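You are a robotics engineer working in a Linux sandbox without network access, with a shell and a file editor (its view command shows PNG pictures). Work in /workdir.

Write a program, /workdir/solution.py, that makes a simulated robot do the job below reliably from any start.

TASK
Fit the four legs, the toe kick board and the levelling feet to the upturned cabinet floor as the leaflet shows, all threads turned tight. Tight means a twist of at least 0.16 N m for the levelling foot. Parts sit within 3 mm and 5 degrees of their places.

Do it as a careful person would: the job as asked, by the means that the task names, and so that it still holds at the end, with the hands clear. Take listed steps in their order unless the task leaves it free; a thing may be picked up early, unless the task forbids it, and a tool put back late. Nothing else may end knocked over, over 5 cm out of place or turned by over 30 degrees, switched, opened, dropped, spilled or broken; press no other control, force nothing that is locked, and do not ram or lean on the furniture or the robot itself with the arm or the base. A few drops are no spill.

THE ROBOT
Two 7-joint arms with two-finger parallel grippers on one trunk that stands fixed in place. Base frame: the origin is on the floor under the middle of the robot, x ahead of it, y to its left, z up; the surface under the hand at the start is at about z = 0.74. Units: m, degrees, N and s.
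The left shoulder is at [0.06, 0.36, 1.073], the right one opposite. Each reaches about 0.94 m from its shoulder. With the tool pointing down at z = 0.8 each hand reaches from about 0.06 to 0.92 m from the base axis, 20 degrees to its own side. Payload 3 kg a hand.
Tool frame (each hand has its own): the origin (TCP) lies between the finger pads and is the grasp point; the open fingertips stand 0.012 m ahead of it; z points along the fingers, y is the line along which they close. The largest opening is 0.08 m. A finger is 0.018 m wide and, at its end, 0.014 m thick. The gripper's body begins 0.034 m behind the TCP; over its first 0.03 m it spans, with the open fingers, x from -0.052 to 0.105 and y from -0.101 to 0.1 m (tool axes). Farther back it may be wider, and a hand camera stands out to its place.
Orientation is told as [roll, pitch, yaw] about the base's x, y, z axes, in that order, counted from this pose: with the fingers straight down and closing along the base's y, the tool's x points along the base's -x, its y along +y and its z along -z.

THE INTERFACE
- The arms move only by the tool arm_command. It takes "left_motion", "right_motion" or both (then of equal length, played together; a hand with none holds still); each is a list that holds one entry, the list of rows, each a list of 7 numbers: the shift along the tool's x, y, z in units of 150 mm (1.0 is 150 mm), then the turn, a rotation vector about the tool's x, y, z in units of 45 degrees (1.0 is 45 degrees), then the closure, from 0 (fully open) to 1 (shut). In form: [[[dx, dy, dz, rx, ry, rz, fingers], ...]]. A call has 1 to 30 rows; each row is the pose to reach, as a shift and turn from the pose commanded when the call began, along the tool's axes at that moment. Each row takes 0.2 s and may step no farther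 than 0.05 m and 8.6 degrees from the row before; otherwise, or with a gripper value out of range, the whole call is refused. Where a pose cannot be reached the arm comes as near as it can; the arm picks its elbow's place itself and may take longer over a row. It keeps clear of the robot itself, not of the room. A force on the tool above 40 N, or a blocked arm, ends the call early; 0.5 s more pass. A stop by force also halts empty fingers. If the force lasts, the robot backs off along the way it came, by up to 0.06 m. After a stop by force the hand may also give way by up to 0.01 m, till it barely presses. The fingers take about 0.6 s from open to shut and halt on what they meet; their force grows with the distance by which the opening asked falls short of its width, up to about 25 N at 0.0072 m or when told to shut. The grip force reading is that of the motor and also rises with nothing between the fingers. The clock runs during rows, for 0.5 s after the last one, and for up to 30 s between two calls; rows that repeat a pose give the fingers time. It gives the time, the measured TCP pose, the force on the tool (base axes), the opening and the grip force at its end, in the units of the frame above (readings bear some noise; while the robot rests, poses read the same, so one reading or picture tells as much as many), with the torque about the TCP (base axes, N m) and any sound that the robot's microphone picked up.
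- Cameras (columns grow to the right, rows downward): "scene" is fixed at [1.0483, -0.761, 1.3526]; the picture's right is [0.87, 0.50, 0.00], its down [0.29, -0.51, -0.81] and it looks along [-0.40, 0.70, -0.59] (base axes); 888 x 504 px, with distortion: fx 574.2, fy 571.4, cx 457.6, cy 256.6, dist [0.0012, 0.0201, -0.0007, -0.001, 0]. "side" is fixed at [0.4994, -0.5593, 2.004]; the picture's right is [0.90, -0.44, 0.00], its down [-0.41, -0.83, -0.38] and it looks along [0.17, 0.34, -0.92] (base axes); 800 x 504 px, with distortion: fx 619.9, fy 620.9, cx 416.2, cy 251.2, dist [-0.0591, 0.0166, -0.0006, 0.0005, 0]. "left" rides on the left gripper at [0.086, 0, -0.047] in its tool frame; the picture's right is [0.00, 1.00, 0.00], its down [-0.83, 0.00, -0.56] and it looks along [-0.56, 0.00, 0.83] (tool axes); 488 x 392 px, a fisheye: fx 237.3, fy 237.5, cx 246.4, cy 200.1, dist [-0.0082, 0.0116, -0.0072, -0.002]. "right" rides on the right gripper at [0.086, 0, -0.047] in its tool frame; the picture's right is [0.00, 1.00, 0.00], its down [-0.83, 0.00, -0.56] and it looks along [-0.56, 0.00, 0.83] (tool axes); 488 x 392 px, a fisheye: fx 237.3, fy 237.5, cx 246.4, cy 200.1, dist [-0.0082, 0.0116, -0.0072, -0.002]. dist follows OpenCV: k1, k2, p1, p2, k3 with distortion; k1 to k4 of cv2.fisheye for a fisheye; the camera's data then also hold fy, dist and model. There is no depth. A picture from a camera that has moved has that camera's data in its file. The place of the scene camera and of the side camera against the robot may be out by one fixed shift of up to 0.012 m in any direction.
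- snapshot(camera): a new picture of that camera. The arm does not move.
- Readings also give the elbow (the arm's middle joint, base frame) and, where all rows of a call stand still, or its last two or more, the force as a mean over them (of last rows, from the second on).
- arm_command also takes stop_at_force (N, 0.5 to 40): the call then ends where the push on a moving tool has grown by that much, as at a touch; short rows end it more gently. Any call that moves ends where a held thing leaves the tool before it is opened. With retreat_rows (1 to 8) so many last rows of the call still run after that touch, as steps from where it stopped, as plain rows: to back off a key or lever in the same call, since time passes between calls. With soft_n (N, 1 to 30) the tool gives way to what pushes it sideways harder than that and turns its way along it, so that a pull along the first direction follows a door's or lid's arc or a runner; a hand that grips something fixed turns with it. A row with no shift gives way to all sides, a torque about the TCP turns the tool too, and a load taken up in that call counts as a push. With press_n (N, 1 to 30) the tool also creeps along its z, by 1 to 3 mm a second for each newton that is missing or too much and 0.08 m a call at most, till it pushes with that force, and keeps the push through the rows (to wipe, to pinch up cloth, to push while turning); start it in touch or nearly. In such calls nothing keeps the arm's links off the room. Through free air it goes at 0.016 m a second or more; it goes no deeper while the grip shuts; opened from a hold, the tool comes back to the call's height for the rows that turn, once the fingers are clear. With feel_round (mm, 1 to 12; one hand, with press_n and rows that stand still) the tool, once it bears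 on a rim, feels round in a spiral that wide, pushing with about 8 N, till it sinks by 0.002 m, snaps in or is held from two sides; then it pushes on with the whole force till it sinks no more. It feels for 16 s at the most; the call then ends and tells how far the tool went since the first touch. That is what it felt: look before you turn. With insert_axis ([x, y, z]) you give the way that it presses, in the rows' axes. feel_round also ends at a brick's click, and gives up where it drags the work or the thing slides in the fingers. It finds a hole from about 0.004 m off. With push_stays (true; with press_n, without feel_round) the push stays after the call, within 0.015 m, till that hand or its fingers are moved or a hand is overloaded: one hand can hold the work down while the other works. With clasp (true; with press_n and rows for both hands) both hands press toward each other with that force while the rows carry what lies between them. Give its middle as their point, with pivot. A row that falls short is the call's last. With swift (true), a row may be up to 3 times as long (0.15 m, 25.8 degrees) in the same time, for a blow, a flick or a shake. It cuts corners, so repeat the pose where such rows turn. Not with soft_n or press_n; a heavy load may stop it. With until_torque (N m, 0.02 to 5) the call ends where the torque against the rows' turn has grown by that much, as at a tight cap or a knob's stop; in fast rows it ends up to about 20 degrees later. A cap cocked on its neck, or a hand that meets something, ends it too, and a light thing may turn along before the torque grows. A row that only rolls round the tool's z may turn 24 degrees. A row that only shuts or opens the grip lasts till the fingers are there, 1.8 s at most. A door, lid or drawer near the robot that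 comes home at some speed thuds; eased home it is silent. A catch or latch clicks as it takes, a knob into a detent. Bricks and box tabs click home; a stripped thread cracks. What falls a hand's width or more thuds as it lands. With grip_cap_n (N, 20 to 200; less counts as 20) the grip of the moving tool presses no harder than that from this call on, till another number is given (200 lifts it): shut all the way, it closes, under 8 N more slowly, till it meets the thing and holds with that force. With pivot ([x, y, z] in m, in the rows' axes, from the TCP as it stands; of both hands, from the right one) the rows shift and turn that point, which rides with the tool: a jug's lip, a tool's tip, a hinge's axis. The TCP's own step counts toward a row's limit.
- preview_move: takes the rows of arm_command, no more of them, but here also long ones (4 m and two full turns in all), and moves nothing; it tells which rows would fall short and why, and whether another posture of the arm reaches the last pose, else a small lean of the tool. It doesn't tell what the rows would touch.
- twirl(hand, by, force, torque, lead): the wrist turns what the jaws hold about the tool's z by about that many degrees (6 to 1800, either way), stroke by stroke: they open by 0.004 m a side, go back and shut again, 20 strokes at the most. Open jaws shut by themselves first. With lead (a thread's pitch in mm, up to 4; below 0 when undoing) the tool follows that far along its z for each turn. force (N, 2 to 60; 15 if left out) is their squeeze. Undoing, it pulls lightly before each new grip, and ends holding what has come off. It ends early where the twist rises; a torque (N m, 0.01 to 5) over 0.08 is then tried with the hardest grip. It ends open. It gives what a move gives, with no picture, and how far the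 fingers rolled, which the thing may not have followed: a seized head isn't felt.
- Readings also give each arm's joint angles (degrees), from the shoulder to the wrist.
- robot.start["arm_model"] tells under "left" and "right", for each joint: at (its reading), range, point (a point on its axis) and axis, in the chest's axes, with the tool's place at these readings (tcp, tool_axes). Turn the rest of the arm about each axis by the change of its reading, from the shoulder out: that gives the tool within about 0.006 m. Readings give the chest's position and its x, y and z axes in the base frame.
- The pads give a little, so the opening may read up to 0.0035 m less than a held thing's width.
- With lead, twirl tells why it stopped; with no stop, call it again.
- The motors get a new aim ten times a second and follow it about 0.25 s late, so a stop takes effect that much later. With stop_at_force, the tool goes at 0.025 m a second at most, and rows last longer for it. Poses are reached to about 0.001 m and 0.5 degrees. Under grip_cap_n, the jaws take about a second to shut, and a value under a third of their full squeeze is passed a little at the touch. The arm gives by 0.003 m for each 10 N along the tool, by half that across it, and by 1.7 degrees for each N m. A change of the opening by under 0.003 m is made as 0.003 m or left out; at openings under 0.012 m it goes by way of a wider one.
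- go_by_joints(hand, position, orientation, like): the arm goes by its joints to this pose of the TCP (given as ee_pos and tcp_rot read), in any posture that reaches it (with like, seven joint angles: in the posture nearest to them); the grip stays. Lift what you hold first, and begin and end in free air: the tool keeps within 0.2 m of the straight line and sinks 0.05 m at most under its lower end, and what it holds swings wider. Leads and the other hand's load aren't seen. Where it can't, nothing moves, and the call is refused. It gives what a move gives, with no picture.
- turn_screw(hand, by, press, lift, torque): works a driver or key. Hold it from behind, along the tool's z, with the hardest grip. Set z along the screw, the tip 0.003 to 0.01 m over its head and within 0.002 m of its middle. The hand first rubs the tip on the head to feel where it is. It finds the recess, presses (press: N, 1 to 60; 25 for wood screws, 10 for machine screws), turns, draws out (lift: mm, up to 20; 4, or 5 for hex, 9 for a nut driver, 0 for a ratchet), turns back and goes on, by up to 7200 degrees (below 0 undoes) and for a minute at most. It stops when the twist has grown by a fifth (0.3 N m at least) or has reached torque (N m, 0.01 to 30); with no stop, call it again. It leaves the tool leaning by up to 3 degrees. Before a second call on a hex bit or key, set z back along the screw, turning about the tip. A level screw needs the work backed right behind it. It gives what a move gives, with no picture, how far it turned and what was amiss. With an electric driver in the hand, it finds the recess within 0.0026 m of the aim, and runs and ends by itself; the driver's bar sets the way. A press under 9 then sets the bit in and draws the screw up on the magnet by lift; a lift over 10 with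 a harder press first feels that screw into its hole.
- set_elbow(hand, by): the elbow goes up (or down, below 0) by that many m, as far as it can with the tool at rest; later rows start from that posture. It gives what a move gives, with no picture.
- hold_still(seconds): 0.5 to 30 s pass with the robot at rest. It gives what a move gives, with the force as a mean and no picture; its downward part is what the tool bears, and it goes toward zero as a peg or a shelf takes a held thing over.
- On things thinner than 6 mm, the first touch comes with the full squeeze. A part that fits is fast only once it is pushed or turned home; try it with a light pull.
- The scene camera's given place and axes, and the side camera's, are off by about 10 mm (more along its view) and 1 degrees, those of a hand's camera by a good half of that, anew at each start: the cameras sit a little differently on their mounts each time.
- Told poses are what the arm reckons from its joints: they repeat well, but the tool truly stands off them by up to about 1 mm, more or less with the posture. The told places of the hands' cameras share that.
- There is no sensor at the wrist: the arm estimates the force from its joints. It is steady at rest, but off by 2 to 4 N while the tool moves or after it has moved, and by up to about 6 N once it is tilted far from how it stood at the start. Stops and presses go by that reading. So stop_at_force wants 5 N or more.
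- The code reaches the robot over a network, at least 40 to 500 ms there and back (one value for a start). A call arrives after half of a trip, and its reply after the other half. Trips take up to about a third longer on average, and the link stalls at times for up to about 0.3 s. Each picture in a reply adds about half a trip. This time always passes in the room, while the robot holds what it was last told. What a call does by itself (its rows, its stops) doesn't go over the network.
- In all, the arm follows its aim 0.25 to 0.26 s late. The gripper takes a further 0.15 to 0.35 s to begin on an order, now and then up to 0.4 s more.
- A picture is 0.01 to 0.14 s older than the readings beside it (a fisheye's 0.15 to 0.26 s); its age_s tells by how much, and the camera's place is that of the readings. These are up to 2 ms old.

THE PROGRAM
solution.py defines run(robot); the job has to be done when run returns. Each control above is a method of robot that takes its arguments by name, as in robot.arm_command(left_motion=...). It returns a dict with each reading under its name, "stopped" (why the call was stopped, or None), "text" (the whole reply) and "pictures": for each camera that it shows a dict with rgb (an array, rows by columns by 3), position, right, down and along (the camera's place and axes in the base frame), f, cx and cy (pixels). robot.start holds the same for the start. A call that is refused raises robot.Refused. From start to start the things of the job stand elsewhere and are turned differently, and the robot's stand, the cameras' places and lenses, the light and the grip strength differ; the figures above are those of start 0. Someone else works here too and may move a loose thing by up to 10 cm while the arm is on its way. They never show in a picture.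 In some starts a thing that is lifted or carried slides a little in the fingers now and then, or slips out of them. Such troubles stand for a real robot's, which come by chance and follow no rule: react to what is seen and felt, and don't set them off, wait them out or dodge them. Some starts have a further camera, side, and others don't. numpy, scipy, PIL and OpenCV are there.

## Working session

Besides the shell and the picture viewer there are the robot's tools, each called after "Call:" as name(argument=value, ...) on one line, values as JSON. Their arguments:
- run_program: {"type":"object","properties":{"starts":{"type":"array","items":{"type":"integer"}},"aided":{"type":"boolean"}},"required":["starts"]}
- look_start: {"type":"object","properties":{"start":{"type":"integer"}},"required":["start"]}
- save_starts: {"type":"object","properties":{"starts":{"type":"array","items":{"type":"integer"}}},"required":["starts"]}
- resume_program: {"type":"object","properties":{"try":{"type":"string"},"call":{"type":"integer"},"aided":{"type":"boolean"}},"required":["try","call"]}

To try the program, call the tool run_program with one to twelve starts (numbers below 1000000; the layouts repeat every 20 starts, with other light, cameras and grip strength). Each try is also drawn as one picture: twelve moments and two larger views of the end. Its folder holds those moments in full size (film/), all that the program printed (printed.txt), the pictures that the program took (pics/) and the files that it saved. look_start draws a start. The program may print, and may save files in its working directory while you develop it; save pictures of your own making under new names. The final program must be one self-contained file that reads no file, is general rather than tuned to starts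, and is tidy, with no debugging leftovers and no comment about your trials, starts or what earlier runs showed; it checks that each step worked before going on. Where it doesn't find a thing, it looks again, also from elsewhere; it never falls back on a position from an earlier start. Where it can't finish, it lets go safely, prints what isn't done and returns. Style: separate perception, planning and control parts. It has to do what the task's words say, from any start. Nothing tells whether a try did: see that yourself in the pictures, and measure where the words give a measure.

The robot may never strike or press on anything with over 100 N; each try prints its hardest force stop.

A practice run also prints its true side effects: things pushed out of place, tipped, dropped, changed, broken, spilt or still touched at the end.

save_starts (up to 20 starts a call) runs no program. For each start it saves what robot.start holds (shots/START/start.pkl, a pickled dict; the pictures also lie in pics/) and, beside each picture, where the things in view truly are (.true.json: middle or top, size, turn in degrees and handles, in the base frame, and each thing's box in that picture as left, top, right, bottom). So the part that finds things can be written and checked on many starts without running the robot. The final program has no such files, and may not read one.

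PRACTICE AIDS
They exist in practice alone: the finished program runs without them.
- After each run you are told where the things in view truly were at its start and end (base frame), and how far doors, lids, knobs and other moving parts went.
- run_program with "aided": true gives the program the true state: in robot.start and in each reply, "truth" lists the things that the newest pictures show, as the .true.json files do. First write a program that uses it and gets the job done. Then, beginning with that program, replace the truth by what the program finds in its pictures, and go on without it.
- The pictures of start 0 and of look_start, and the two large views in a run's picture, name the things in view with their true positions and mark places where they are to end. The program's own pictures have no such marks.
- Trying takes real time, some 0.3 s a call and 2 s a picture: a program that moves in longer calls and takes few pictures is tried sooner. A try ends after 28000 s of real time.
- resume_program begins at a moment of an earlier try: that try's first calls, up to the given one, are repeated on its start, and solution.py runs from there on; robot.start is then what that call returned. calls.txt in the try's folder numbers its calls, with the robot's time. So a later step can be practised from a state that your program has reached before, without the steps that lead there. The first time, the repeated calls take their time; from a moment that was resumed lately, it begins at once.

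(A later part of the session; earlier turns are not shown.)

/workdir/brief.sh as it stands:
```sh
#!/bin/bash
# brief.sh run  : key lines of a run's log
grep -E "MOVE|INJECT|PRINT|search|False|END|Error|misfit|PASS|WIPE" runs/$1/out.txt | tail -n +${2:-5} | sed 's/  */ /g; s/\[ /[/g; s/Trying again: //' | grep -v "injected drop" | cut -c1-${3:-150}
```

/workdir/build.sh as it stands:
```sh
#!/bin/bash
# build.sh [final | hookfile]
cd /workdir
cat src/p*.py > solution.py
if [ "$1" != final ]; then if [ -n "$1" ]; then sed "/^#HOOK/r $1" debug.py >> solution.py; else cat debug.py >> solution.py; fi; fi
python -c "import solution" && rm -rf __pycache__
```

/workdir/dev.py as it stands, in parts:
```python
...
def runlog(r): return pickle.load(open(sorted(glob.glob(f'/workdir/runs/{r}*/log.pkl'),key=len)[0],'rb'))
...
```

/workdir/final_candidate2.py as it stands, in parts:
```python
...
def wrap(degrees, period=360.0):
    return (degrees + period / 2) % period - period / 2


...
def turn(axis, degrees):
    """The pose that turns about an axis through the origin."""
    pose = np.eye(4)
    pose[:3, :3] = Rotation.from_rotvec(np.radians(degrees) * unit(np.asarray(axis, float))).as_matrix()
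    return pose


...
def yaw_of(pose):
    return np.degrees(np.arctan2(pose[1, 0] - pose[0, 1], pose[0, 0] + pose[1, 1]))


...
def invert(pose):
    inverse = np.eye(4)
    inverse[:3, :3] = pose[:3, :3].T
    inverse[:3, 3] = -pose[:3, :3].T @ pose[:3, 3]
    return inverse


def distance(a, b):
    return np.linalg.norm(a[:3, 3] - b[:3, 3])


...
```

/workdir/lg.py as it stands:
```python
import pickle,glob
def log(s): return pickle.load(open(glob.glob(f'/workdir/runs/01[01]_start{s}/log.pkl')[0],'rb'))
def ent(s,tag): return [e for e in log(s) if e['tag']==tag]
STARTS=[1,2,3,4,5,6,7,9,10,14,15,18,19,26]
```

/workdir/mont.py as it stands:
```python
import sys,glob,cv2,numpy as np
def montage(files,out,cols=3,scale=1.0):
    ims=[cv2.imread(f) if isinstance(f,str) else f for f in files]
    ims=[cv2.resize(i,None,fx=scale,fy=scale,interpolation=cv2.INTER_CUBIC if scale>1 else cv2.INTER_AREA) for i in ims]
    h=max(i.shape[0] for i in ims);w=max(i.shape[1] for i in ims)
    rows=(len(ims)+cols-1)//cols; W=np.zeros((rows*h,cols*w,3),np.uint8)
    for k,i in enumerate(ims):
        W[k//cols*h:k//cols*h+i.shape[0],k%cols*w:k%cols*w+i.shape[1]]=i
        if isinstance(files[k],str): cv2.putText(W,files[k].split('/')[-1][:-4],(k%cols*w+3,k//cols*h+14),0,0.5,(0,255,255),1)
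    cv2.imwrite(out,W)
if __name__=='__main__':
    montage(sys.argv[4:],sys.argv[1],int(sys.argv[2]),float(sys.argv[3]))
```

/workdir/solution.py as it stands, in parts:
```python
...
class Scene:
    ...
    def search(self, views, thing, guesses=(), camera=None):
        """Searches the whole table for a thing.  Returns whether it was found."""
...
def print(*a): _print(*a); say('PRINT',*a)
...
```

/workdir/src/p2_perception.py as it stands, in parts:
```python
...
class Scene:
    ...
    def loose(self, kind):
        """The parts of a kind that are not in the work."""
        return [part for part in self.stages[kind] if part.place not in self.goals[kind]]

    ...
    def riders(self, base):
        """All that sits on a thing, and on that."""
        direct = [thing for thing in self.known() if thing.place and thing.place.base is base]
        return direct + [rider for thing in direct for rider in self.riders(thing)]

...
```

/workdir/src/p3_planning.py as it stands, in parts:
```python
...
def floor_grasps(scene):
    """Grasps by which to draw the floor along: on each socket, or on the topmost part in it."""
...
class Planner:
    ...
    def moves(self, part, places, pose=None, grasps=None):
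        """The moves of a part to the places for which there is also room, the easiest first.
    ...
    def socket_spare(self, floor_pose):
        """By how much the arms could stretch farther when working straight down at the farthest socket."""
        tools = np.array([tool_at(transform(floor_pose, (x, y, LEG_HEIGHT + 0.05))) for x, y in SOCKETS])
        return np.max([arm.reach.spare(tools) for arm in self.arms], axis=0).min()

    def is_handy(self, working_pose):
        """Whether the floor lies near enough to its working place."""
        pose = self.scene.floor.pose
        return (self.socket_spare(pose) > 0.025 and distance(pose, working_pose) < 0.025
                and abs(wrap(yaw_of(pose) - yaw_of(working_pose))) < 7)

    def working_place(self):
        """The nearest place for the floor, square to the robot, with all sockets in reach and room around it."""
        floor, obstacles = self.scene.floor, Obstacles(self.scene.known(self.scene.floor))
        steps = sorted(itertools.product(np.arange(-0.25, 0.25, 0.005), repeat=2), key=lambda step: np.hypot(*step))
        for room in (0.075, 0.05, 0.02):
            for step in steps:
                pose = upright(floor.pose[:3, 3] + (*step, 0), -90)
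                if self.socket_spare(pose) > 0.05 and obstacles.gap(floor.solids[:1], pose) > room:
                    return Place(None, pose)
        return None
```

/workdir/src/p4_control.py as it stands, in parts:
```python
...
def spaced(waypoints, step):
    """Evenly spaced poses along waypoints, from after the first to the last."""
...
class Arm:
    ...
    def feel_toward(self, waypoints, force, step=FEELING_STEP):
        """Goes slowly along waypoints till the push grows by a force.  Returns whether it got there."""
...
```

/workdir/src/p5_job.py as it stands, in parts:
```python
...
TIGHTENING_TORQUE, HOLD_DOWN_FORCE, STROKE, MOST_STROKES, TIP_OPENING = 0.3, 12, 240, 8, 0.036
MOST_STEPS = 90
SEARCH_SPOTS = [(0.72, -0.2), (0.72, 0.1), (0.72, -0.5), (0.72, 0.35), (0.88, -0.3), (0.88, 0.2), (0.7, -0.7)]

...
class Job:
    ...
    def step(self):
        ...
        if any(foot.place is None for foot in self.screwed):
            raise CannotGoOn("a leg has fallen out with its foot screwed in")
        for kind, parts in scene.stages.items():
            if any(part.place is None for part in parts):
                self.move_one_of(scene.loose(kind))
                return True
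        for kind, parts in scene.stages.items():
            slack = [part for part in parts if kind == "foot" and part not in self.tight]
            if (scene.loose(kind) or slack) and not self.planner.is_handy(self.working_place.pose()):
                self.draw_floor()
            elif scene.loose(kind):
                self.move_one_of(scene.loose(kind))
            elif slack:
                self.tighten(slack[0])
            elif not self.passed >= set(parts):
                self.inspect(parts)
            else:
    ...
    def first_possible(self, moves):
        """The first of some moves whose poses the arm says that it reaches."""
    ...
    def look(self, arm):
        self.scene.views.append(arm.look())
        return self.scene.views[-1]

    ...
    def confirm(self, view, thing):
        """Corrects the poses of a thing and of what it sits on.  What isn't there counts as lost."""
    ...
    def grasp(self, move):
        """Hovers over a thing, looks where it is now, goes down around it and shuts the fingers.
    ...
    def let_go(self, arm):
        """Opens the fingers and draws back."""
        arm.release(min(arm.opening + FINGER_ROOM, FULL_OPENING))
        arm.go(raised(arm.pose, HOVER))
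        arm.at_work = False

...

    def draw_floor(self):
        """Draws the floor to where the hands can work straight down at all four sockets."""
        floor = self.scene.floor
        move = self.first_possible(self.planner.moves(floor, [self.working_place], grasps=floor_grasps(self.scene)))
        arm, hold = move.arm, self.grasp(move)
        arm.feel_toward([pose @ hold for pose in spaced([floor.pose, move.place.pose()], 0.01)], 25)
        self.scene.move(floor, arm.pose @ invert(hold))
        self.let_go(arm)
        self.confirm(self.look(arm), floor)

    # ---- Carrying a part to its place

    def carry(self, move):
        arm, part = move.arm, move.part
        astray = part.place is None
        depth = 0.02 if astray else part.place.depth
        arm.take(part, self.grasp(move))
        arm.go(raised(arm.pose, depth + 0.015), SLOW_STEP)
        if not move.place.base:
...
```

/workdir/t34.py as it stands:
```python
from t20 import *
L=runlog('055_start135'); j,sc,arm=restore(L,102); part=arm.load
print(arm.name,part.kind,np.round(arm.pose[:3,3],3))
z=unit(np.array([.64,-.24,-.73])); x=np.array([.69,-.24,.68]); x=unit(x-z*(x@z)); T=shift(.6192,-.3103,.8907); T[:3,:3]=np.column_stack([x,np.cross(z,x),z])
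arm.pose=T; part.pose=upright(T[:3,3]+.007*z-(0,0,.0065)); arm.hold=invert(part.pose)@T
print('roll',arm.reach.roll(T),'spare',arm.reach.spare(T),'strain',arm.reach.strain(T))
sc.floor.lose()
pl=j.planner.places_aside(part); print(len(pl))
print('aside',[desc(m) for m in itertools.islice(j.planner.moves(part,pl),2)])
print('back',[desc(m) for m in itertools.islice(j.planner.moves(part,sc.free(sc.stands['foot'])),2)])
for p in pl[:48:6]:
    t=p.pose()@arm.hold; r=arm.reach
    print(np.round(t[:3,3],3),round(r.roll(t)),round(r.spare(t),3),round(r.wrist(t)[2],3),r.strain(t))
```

```bash
cd /workdir && python - <<'EOF'
p='src/p3_planning.py'; s=open(p).read()
old=s[s.index('    def is_handy(self, working_pose):'):s.index('    def working_place(self):')]
new='''    def is_handy(self, working_pose, askew):
        """Whether the floor lies near enough to its working place, and turned from it by so much at most."""
        pose = self.scene.floor.pose
        return (self.socket_spare(pose) > 0.025 and distance(pose, working_pose) < 0.025
                and abs(wrap(yaw_of(pose) - yaw_of(working_pose))) < askew)

'''
s=s.replace(old,new); open(p,'w').write(s)

p='src/p5_job.py'; s=open(p).read()
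s=s.replace("(scene.loose(kind) or slack) and not self.planner.is_handy(self.working_place.pose()):","(scene.loose(kind) or slack) and not self.floor_is_handy():")
old=s[s.index('    def draw_floor(self):'):s.index('    # ---- Carrying a part to its place')]
new='''    def floor_is_handy(self):
        """The bare floor is set square with care; once it bears parts, it is not drawn for a small turn."""
        floor = self.scene.floor
        askew = 10 if self.scene.riders(floor) else 3 + self.redone[floor]
        return self.planner.is_handy(self.working_place.pose(), askew)

    def draw_floor(self):
        """Draws the floor to where the hands can work straight down at all four sockets."""
        floor, goal = self.scene.floor, self.working_place.pose()
        move = self.first_possible(self.planner.moves(floor, [self.working_place], grasps=floor_grasps(self.scene)))
        arm, hold, start = move.arm, self.grasp(move), floor.pose
        self.redone[floor] += 1
        there = arm.feel_toward([pose @ hold for pose in spaced([start, goal], 0.01)], 25)
        self.scene.move(floor, arm.pose @ invert(hold))
        if there and distance(start, goal) < 0.03:  # turned on the spot, the floor lags behind the fingers
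            lag = np.clip(wrap(yaw_of(goal) - yaw_of(start)), -GRIP_PLAY, GRIP_PLAY)
            arm.feel_toward([arm.pose @ turn(arm.pose[2, :3], lag)], 25)
        self.let_go(arm)
        self.confirm(self.look(arm), floor)

'''
s=s.replace(old,new)
s=s.replace("MOST_STEPS = 90\n","MOST_STEPS, GRIP_PLAY = 90, 6\n")
open(p,'w').write(s)
EOF
cat >> t34.py <<'EOF'
EOF
python t34.py 2>&1 | head -8; grep -n "is_handy" *.py src/*.py | grep -v "^solution\|final_cand" | cut -c1-140; ./build.sh && echo built
```

```text
left foot [ 0.62 -0.31  0.9 ]
roll -88.87485305845718 spare 0.03419812148747026 strain 3.422536864439098
48
aside ['rough left tilt 43->43 to [684. 378. 773.]', 'rough left tilt 43->43 to [684. 383. 773.]']
back []
[0.68 0.28 0.77] -165 0.255 0.873 inf
[0.68 0.28 0.77] 34 0.01 0.983 3.376802585560611
[0.68 0.38 0.77] 178 0.258 0.884 inf
src/p3_planning.py:434:    def is_handy(self, working_pose, askew):
src/p5_job.py:55:            if (scene.loose(kind) or slack) and not self.floor_is_handy():
src/p5_job.py:281:    def floor_is_handy(self):
src/p5_job.py:285:        return self.planner.is_handy(self.working_place.pose(), askew)
built
```

```bash
cd /workdir && grep -l "'hand': 'left'" runs/*/out.txt | tr '\n' ' '; echo; grep -h "twirl" runs/*/calls.txt | grep -c left; grep -h "twirl" runs/038_start131/calls.txt | head -3 | cut -c1-200
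```

```text
0
264 538.9 s twirl
265 579.3 s twirl
272 642.8 s twirl
```

Call:
run_program(starts=[135,134,137,118])

```text
start 135: the program ran to its end; ended at 929 s after 450 calls; force stops 0; side effects: none; picture: runs/056_start135/film.png
truly, at the start (base frame, m): cabinet floor middle [0.767, -0.201, 0.76], turned -114.0 degrees; cabinet leg middle [0.655, 0.135, 0.798], turned -90.0 degrees; cabinet leg middle [0.725, 0.135, 0.798], turned -90.0 degrees; cabinet leg middle [0.795, 0.135, 0.798], turned -90.0 degrees; cabinet leg middle [0.865, 0.135, 0.798], turned -90.0 degrees; toe kick board middle [0.76, -0.472, 0.794], turned -180.0 degrees; levelling foot middle [0.655, 0.065, 0.765], turned -90.0 degrees; levelling foot middle [0.725, 0.065, 0.765], turned -90.0 degrees; levelling foot middle [0.795, 0.065, 0.765], turned -90.0 degrees; levelling foot middle [0.865, 0.065, 0.765], turned -90.0 degrees
truly, at the end (base frame, m): cabinet floor middle [0.703, -0.21, 0.76], turned -93.0 degrees; cabinet leg middle [0.623, -0.311, 0.808], turned -95.0 degrees; cabinet leg middle [0.772, -0.319, 0.808], turned -93.0 degrees; cabinet leg middle [0.634, -0.101, 0.808], turned -95.0 degrees; cabinet leg middle [0.783, -0.109, 0.808], turned -95.0 degrees; toe kick board middle [0.791, -0.215, 0.804], turned -93.0 degrees; levelling foot middle [0.623, -0.311, 0.848], turned -124.0 degrees; levelling foot middle [0.772, -0.319, 0.848], turned -123.0 degrees; levelling foot middle [0.634, -0.101, 0.848], turned -126.0 degrees; levelling foot middle [0.783, -0.109, 0.848], turned -95.0 degrees
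Trying again: the floor is not where it was

start 134: the program ran to its end; ended at 538 s after 201 calls; force stops 0; side effects: none; picture: runs/056_start134/film.png
truly, at the start (base frame, m): cabinet floor middle [0.742, -0.221, 0.76], turned -72.0 degrees; cabinet leg middle [0.655, 0.135, 0.798], turned -90.0 degrees; cabinet leg middle [0.725, 0.135, 0.798], turned -90.0 degrees; cabinet leg middle [0.795, 0.135, 0.798], turned -90.0 degrees; cabinet leg middle [0.865, 0.135, 0.798], turned -90.0 degrees; toe kick board middle [0.76, -0.473, 0.794], turned 180.0 degrees; levelling foot middle [0.655, 0.065, 0.765], turned -90.0 degrees; levelling foot middle [0.725, 0.065, 0.765], turned -90.0 degrees; levelling foot middle [0.795, 0.065, 0.765], turned -90.0 degrees; levelling foot middle [0.865, 0.065, 0.765], turned -90.0 degrees
truly, at the end (base frame, m): cabinet floor middle [0.695, -0.215, 0.76], turned -90.0 degrees; cabinet leg middle [0.621, -0.321, 0.808], turned -91.0 degrees; cabinet leg middle [1.218, -0.641, 0.757], turned 0.0 degrees; cabinet leg middle [0.795, 0.135, 0.798], turned -90.0 degrees; cabinet leg middle [0.865, 0.135, 0.798], turned -90.0 degrees; toe kick board middle [0.76, -0.473, 0.794], turned 180.0 degrees; levelling foot middle [0.655, 0.065, 0.765], turned -90.0 degrees; levelling foot middle [0.725, 0.065, 0.765], turned -90.0 degrees; levelling foot middle [0.795, 0.065, 0.765], turned -90.0 degrees; levelling foot middle [0.865, 0.065, 0.765], turned -90.0 degrees
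Trying again: the leg left the fingers
Trying again: the leg left the fingers
Not done, since a leg is not to be found: 4 x leg, 1 x board, 4 x foot

start 137: the program ran to its end; ended at 1011 s after 426 calls; force stops 0; side effects: none; picture: runs/056_start137/film.png
truly, at the start (base frame, m): cabinet floor middle [0.749, -0.182, 0.76], turned -82.0 degrees; cabinet leg middle [0.655, 0.135, 0.798], turned -90.0 degrees; cabinet leg middle [0.725, 0.135, 0.798], turned -90.0 degrees; cabinet leg middle [0.795, 0.135, 0.798], turned -90.0 degrees; cabinet leg middle [0.865, 0.135, 0.798], turned -90.0 degrees; toe kick board middle [0.76, -0.473, 0.794], turned 180.0 degrees; levelling foot middle [0.655, 0.065, 0.765], turned -90.0 degrees; levelling foot middle [0.725, 0.065, 0.765], turned -90.0 degrees; levelling foot middle [0.795, 0.065, 0.765], turned -90.0 degrees; levelling foot middle [0.865, 0.065, 0.765], turned -90.0 degrees
truly, at the end (base frame, m): cabinet floor middle [0.697, -0.208, 0.76], turned -89.0 degrees; cabinet leg middle [0.623, -0.315, 0.808], turned -89.0 degrees; cabinet leg middle [0.773, -0.312, 0.808], turned -91.0 degrees; cabinet leg middle [0.62, -0.104, 0.808], turned -91.0 degrees; cabinet leg middle [0.77, -0.102, 0.808], turned -89.0 degrees; toe kick board middle [0.784, -0.206, 0.804], turned -89.0 degrees; levelling foot middle [0.623, -0.315, 0.848], turned -119.0 degrees; levelling foot middle [0.773, -0.312, 0.848], turned -91.0 degrees; levelling foot middle [0.62, -0.104, 0.848], turned -121.0 degrees; levelling foot middle [0.77, -0.102, 0.848], turned -116.0 degrees

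start 118: the program ran to its end; ended at 911 s after 458 calls; force stops 0; side effects: none; picture: runs/056_start118/film.png
truly, at the start (base frame, m): cabinet floor middle [0.777, -0.197, 0.76], turned -108.0 degrees; cabinet leg middle [0.655, 0.135, 0.798], turned -90.0 degrees; cabinet leg middle [0.725, 0.135, 0.798], turned -90.0 degrees; cabinet leg middle [0.795, 0.135, 0.798], turned -90.0 degrees; cabinet leg middle [0.865, 0.135, 0.798], turned -90.0 degrees; toe kick board middle [0.76, -0.472, 0.794], turned -180.0 degrees; levelling foot middle [0.655, 0.065, 0.765], turned -90.0 degrees; levelling foot middle [0.725, 0.065, 0.765], turned -90.0 degrees; levelling foot middle [0.795, 0.065, 0.765], turned -90.0 degrees; levelling foot middle [0.865, 0.065, 0.765], turned -90.0 degrees
truly, at the end (base frame, m): cabinet floor middle [0.705, -0.221, 0.76], turned -94.0 degrees; cabinet leg middle [0.624, -0.321, 0.808], turned -96.0 degrees; cabinet leg middle [0.773, -0.331, 0.808], turned -96.0 degrees; cabinet leg middle [0.638, -0.111, 0.808], turned -94.0 degrees; cabinet leg middle [0.787, -0.121, 0.808], turned -94.0 degrees; toe kick board middle [0.793, -0.227, 0.804], turned -94.0 degrees; levelling foot middle [0.624, -0.321, 0.848], turned -125.0 degrees; levelling foot middle [0.773, -0.331, 0.848], turned -125.0 degrees; levelling foot middle [0.638, -0.111, 0.848], turned -124.0 degrees; levelling foot middle [0.787, -0.121, 0.848], turned -93.0 degrees
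```

```bash
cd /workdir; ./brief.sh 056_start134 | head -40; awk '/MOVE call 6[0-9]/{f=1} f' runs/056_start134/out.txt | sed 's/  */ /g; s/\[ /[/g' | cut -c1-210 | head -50
```

```text
 93.7 v11 search rack True q0.94/10 [760.6 99.9 769.7] y0.2 t0.1 
 122.0 v15 search board True q0.80/19 [759.5 -471. 794.5] y-179.6 t0.3 
 122.0 v15 search holder True q0.87/4 [759.7 -498.6 740. ] y0.3 t0.0 
 122.0 MOVE call 38 floor right cost 0.26 [702.6 -343.3 778.5] tilt 0 roll -28 -> [620.1 -319.8 778.7] tilt 0 roll -49 table
 152.1 MOVE call 48 leg right cost 0.02 [651.9 136.4 818.3] tilt 0 roll -70 -> [621.1 -320. 828.3] tilt 0 roll -33 floor
 197.2 MOVE call 75 leg right cost 0.84 [725.3 136.4 817.7] tilt 10 roll -52 -> [771.5 -317.6 828.3] tilt 10 roll -16 floor
 218.5 PRINT the leg left the fingers
 239.0 v29 search leg True q-1.00/0 [699.8 -210.4 775.1] y84.6 t89.9 
 239.0 MOVE call 95 leg right cost 0.55 [699.8 -230.4 775.1] tilt 5 roll 34 -> [680. -688. 756.6] tilt 0 roll 73 table
 263.2 MOVE LAY [680. -688. 756.6] tilt 90
 300.8 v34 search leg True q-1.00/0 [680.5 -668.4 756.2] y94.6 t90.4 
 300.8 MOVE call 117 leg right cost 7.25 [680.4 -692.3 760.6] tilt 41 roll -96 -> [762. -106.6 832. ] tilt 50 roll -87 floor
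 331.2 PRINT the leg left the fingers
 350.4 v40 search leg False q0.45/27 [703.1 -608.7 821.5] y103.2 t85.9 
 375.3 v44 search leg False q0.73/27 [703.1 -608.7 821.5] y103.2 t85.9 
 400.6 v48 search leg False q0.75/27 [703.1 -608.7 821.5] y103.2 t85.9 
 424.9 v52 search leg False q0.56/27 [703.1 -608.7 821.5] y103.2 t85.9 
 449.6 v56 search leg False q0.50/27 [703.1 -608.7 821.5] y103.2 t85.9 
 476.7 v60 search leg False q0.93/27 [703.1 -608.7 821.5] y103.2 t85.9 
 502.0 v64 search leg False q0.90/27 [703.1 -608.7 821.5] y103.2 t85.9 
 527.6 v68 search leg False q0.68/27 [703.1 -608.7 821.5] y103.2 t85.9 
 527.6 PRINT Not done, since a leg is not to be found: 4 x leg, 1 x board, 4 x foot
 537.5 END cpu 113
```

View /workdir/runs/056_start134/film.png

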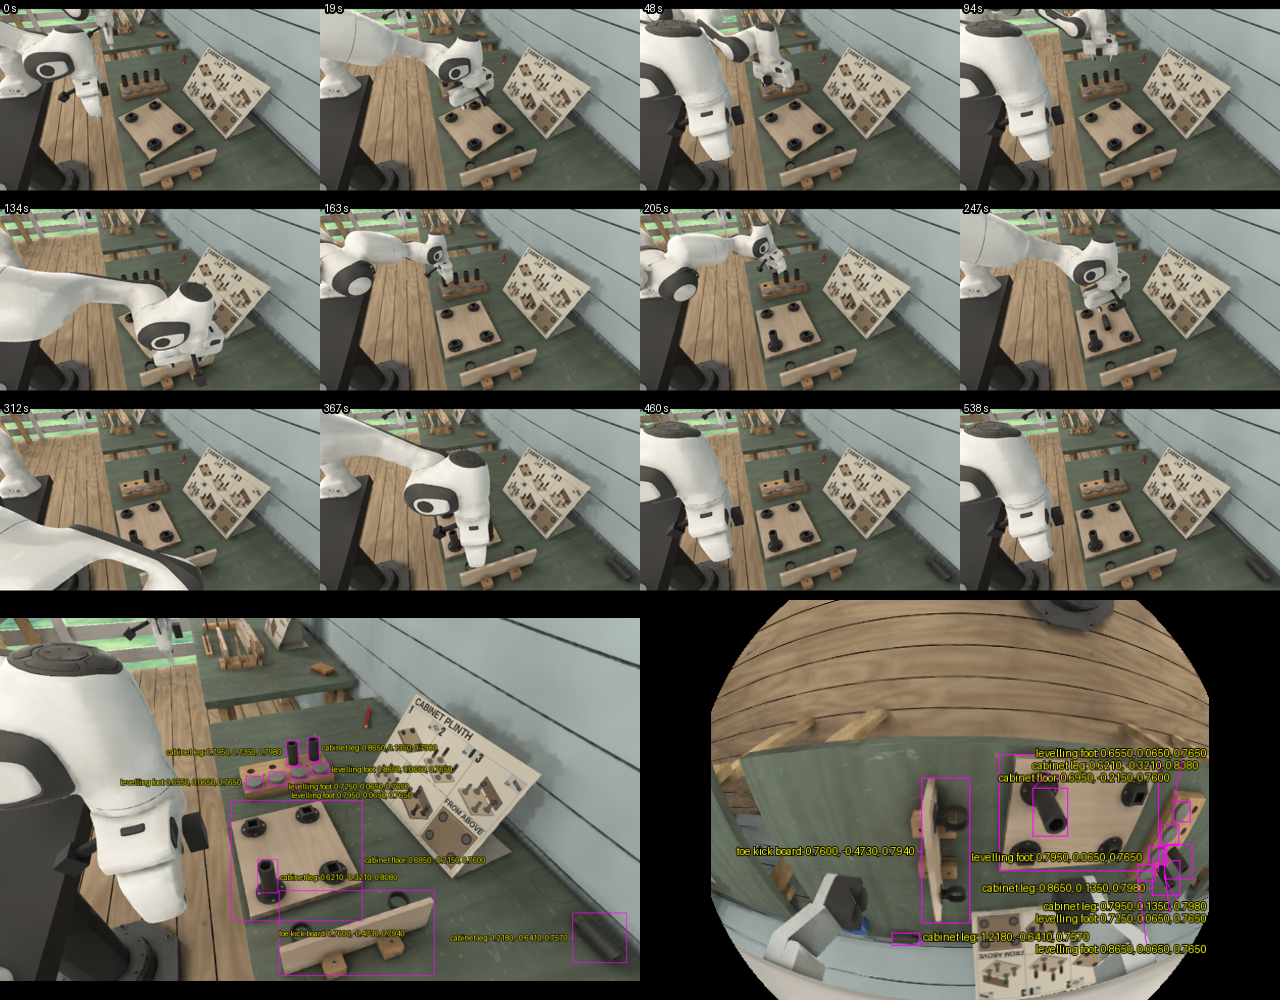

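```bash
cd /workdir && sed -n '/MOVE call 117/,/v44 search/p' runs/056_start134/out.txt | sed 's/  */ /g; s/\[ /[/g' | cut -c1-200 | head -24; python - <<'EOF'
from dev import *
L=runlog('056_start134')
ims=[]
for i in range(36,48):
    e=L[i]; im=(255*(e['pic']['rgb']/255.)**.7).astype('uint8')[...,::-1].copy()
    cv2.putText(im,f"{i} t={e['t']:.0f}",(5,20),0,.6,(0,255,255),2); ims.append(cv2.resize(im,(366,294)))
cv2.imwrite('m.png',np.vstack([np.hstack(ims[k:k+4]) for k in(0,4,8)]))
EOF
```

```text
 300.8 MOVE call 117 leg right cost 7.25 [680.4 -692.3 760.6] tilt 41 roll -96 -> [762. -106.6 832. ] tilt 50 roll -87 floor
 314.8 v35 refit leg True q0.70/2 [678.1 -669.3 756.1] y95.1 t90.5
 320.5 122 arm_command {'stop_at_force': 10} [0.6789, -0.693, 0.786] F [-1.0, 0.6, 0.0] w 0.0577 []
 324.0 123 arm_command {'stop_at_force': 10} [0.6784, -0.6933, 0.7604] F [1.3, 1.2, 0.0] w 0.0577 []
 328.2 v36 held leg True q0.87/2 [676.2 -669.7 790.6] y96.6 t89.4 in tool [35.5 0.4 36.9]
 328.2 spigot q0.81/9 [676.2 -669.7 790.6] y96.4 t89.4
 331.2 127 arm_command {} [0.7024, -0.6314, 0.8272] F [-0.1, 0.0, -0.1] w 0.0 ['stopped in row 6 (right hand): the held thing left the tool; the commanded pose is now the measured one']
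 331.2 PRINT Trying again: the leg left the fingers
 332.5 128 arm_command {'grip_cap_n': 200} [0.7023, -0.6315, 0.8272] F [-0.2, -0.5, -0.2] w 0.0241 []
 334.4 FIND leg
 350.4 v40 refit floor True q0.96/1 [693.3 -213.3 760.3] y-89.3 t0.0
 350.4 v40 refit rack True q0.94/1 [756.2 104.5 770.1] y0.3 t0.0
 350.4 v40 search leg False q0.45/27 [703.1 -608.7 821.5] y103.2 t85.9 
 375.3 v44 refit floor True q0.95/1 [693.5 -213.8 760.4] y-89.2 t0.0
 375.3 v44 refit rack True q0.94/1 [756.9 103.4 770.1] y0.4 t0.0
 375.3 v44 search leg False q0.73/27 [703.1 -608.7 821.5] y103.2 t85.9 
```

View /workdir/m.png

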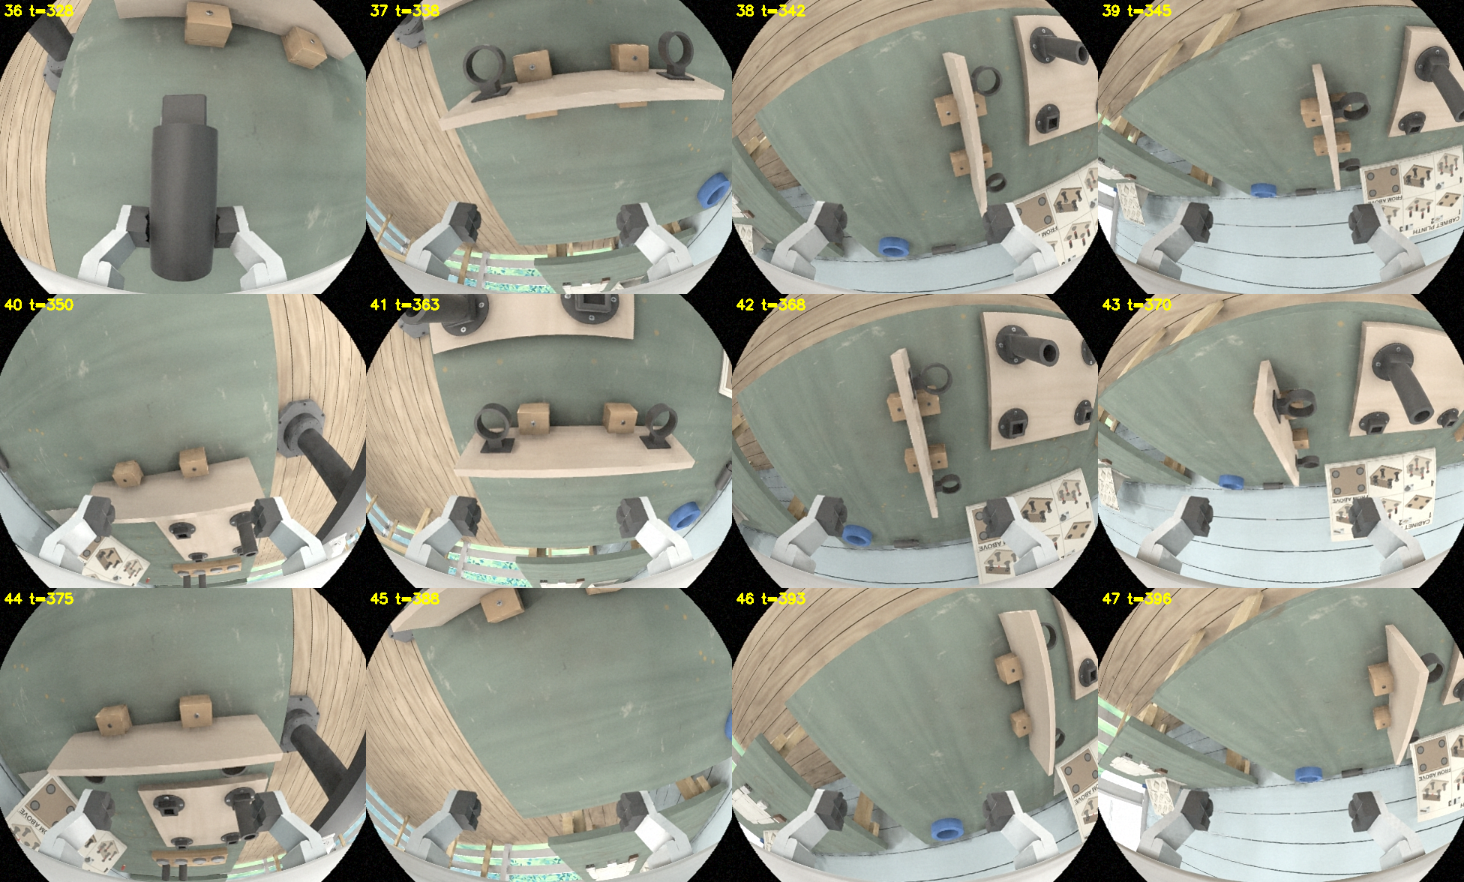

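```bash
cd /workdir && for r in runs/056_start135 runs/056_start118 runs/056_start137; do echo == $r; awk '/MOVE.* floor/{f=1} /MOVE.* leg/{exit} f' $r/out.txt | grep -E "MOVE|refit floor" | sed 's/  */ /g; s/\[ /[/g' | cut -c1-150;  grep MOVE $r/out.txt | awk '{printf "%s%s%s ", $5,substr($6,1,1),$8}'; echo; grep -E "until_torque|misfit" $r/out.txt | sed 's/  */ /g; s/\[ /[/g' | cut -c1-170 | tail -12; done
```

```text
== runs/056_start135
 120.7 MOVE call 38 floor right cost 0.28 [654.9 -266.4 778.7] tilt 0 roll -78 -> [620.8 -310.6 778.7] tilt 0 roll -50 table
 137.1 v16 refit floor True q0.96/1 [766.7 -200.3 761.2] y-113.8 t0.1
 150.2 v17 refit floor False q0.35/2 [697.6 -207.4 760.3] y-91.1 t0.2
 166.5 MOVE call 56 floor right cost 0.26 [622.2 -311.1 778.6] tilt 0 roll -58 -> [620.8 -310.6 778.7] tilt 0 roll -50 table
 178.6 v22 refit floor True q0.95/1 [710.7 -218.4 761.2] y-98.4 t0.1
 190.7 v23 refit floor True q0.98/1 [701.9 -210.6 761.1] y-92.7 t0.0
floorr0.28 floorr0.26 legr0.01 legr0.84 legl0.01 legl1.99 boardr0.15 footr0.30 footr0.37 footl0.37 footl2.57 
 352.8 misfit 0.27 [-0.5 -1.2 0.3]
 352.8 misfit 0.26 [1.2 1. -0.2]
 352.8 misfit 0.11 [0.7 0.1 -0.5]
 419.5 misfit 0.14 [0.7 0.5 -0.3]
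 638.9 318 arm_command {'until_torque': 0.3} [0.622, -0.3113, 0.8667] F [-1.2, -1.5, -0.4] w 0.0484 ['stopped in row 4 (right hand): the torque grew by the amount asked; 
 723.2 357 arm_command {'until_torque': 0.3} [0.7725, -0.32, 0.8675] F [-0.1, -0.1, -0.5] w 0.0484 ['stopped in row 3 (right hand): the torque grew by the amount asked; t
 808.7 396 arm_command {'until_torque': 0.3} [0.6341, -0.1018, 0.867] F [0.0, 0.1, -1.0] w 0.0484 ['stopped in row 4 (right hand): the torque grew by the amount asked; th
 894.4 435 arm_command {'until_torque': 0.3} [0.7838, -0.1097, 0.8671] F [-0.5, -0.4, -1.1] w 0.0484 ['stopped in row 5 (right hand): the torque grew by the amount asked;
 923.2 misfit 0.1 [0.2 -0. -0.9]
 923.2 misfit 0.04 [0.2 0.1 -0.7]
 923.2 misfit 0.13 [-0.4 0.2 -0.8]
 923.2 misfit 0.26 [-0.5 -0.1 -0.9]
== runs/056_start118
 120.0 MOVE call 38 floor right cost 0.27 [669.5 -273.2 779.1] tilt 0 roll -71 -> [623.2 -321.4 778.9] tilt 0 roll -49 table
 136.7 v16 refit floor True q0.95/1 [774.8 -196.5 760.8] y-107.8 t0.1
 151.6 v17 refit floor True q0.97/1 [709.4 -223.9 760.7] y-95.5 t0.1
 151.6 MOVE call 48 floor right cost 0.25 [624.7 -321.3 778.6] tilt 0 roll -54 -> [623.2 -321.4 778.9] tilt 0 roll -49 table
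 154.0 v18 refit floor True q0.96/1 [709.1 -223.8 760.9] y-95.4 t0.1
 165.4 v19 refit floor True q0.97/1 [704.2 -220.6 760.8] y-93.4 t0.1
floorr0.27 floorr0.25 legr0.02 legr0.85 legl0.00 legl2.61 boardr0.15 footr0.30 footr0.37 footl0.38 footl2.15 footr0.37 
 327.5 misfit 0.38 [-1.1 -0.6 0.6]
 327.5 misfit 0.33 [1.1 0.4 0.5]
 327.5 misfit 0.07 [-0. -0.3 -0.5]
 384.1 misfit 0.14 [0.4 -0.7 -0.3]
 626.4 326 arm_command {'until_torque': 0.3} [0.6236, -0.3207, 0.8666] F [-0.5, 0.2, 1.1] w 0.0485 ['stopped in row 3 (right hand): the torque grew by the amount asked; t
 709.8 365 arm_command {'until_torque': 0.3} [0.7728, -0.3307, 0.8661] F [-1.9, 1.7, 1.0] w 0.0485 ['stopped in row 4 (right hand): the torque grew by the amount asked; t
 793.8 404 arm_command {'until_torque': 0.3} [0.638, -0.1112, 0.866] F [-1.6, 0.0, 1.2] w 0.0485 ['stopped in row 4 (right hand): the torque grew by the amount asked; the
 877.4 443 arm_command {'until_torque': 0.3} [0.7876, -0.1209, 0.867] F [-1.2, 0.7, 0.8] w 0.0484 ['stopped in row 4 (right hand): the torque grew by the amount asked; th
 905.3 misfit 0.07 [0.3 0.2 -0.7]
 905.3 misfit 0.18 [0.3 1. -0.6]
 905.3 misfit 0.07 [-0.4 -0.2 -0.3]
 905.3 misfit 0.18 [-0.6 -0.4 -0.9]
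== runs/056_start137
 132.0 MOVE call 38 floor right cost 0.25 [687.1 -295.5 778.6] tilt 0 roll -43 -> [621.3 -315.9 778.5] tilt 0 roll -50 table
 148.6 v16 refit floor True q0.93/1 [748. -181.1 760.6] y-81.7 t0.1
 164.0 v17 refit floor True q0.94/1 [695.1 -208.1 760.7] y-88.6 t0.1
floorr0.25 legr0.02 legr0.79 legl0.01 legl1.45 boardr0.16 footr0.30 footr0.20 footl0.17 footl2.07 
 356.6 misfit 0.42 [-1.3 -0.5 0.2]
 356.6 misfit 0.26 [0.9 0.8 0.3]
 356.6 misfit 0.18 [-0.2 0.1 -0.3]
 424.4 misfit 0.05 [0.2 0. -0.4]
 680.7 294 arm_command {'until_torque': 0.3} [0.6224, -0.3144, 0.8664] F [-1.7, -0.1, 2.4] w 0.0486 ['stopped in row 2 (right hand): the torque grew by the amount asked; 
 777.7 333 arm_command {'until_torque': 0.3} [0.7727, -0.3119, 0.8661] F [-1.3, 0.3, 1.5] w 0.0484 ['stopped in row 4 (right hand): the torque grew by the amount asked; t
 875.4 372 arm_command {'until_torque': 0.3} [0.6196, -0.1043, 0.866] F [-0.3, 0.3, 1.2] w 0.0486 ['stopped in row 3 (right hand): the torque grew by the amount asked; th
 972.6 411 arm_command {'until_torque': 0.3} [0.7694, -0.1015, 0.8663] F [-0.9, 0.1, 0.9] w 0.0483 ['stopped in row 3 (right hand): the torque grew by the amount asked; t
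1005.0 misfit 0.07 [0.3 0.3 -1.1]
1005.0 misfit 0.12 [-0.2 0.7 -0.5]
1005.0 misfit 0.12 [0.3 -0.4 -0.9]
1005.0 misfit 0.23 [-0.1 -0.4 -1. ]
```

```bash
cd /workdir && ./build.sh final && python - <<'EOF'
import ast,re,collections
src=open('solution.py').read(); t=ast.parse(src)
words=collections.Counter(re.findall(r'[A-Za-z_]\w*',src))
names=set()
for n in ast.walk(t):
    if isinstance(n,(ast.FunctionDef,ast.ClassDef)): names.add(n.name)
    if isinstance(n,ast.Name) and isinstance(n.ctx,ast.Store): names.add(n.id)
    if isinstance(n,ast.Attribute) and isinstance(n.ctx,ast.Store): names.add(n.attr)
    if isinstance(n,ast.arg): names.add(n.arg)
    if isinstance(n,ast.alias): names.add(n.asname or n.name)
print('used once:',[n for n in names if words[n]<2])
print('long lines',[i+1 for i,l in enumerate(src.split('\n')) if len(l)>120], len(src.split('\n')))
print([l for l in src.split('\n') if re.search(r'open\(|start \d|trial \d|run \d|pickle|truth',l)])
EOF
python -m pyflakes solution.py 2>&1 | head; cp solution.py final_candidate3.py; rm -rf __pycache__
```

```text
used once: ['run']
long lines [] 2028
[]
python3.13: No module named pyflakes
```

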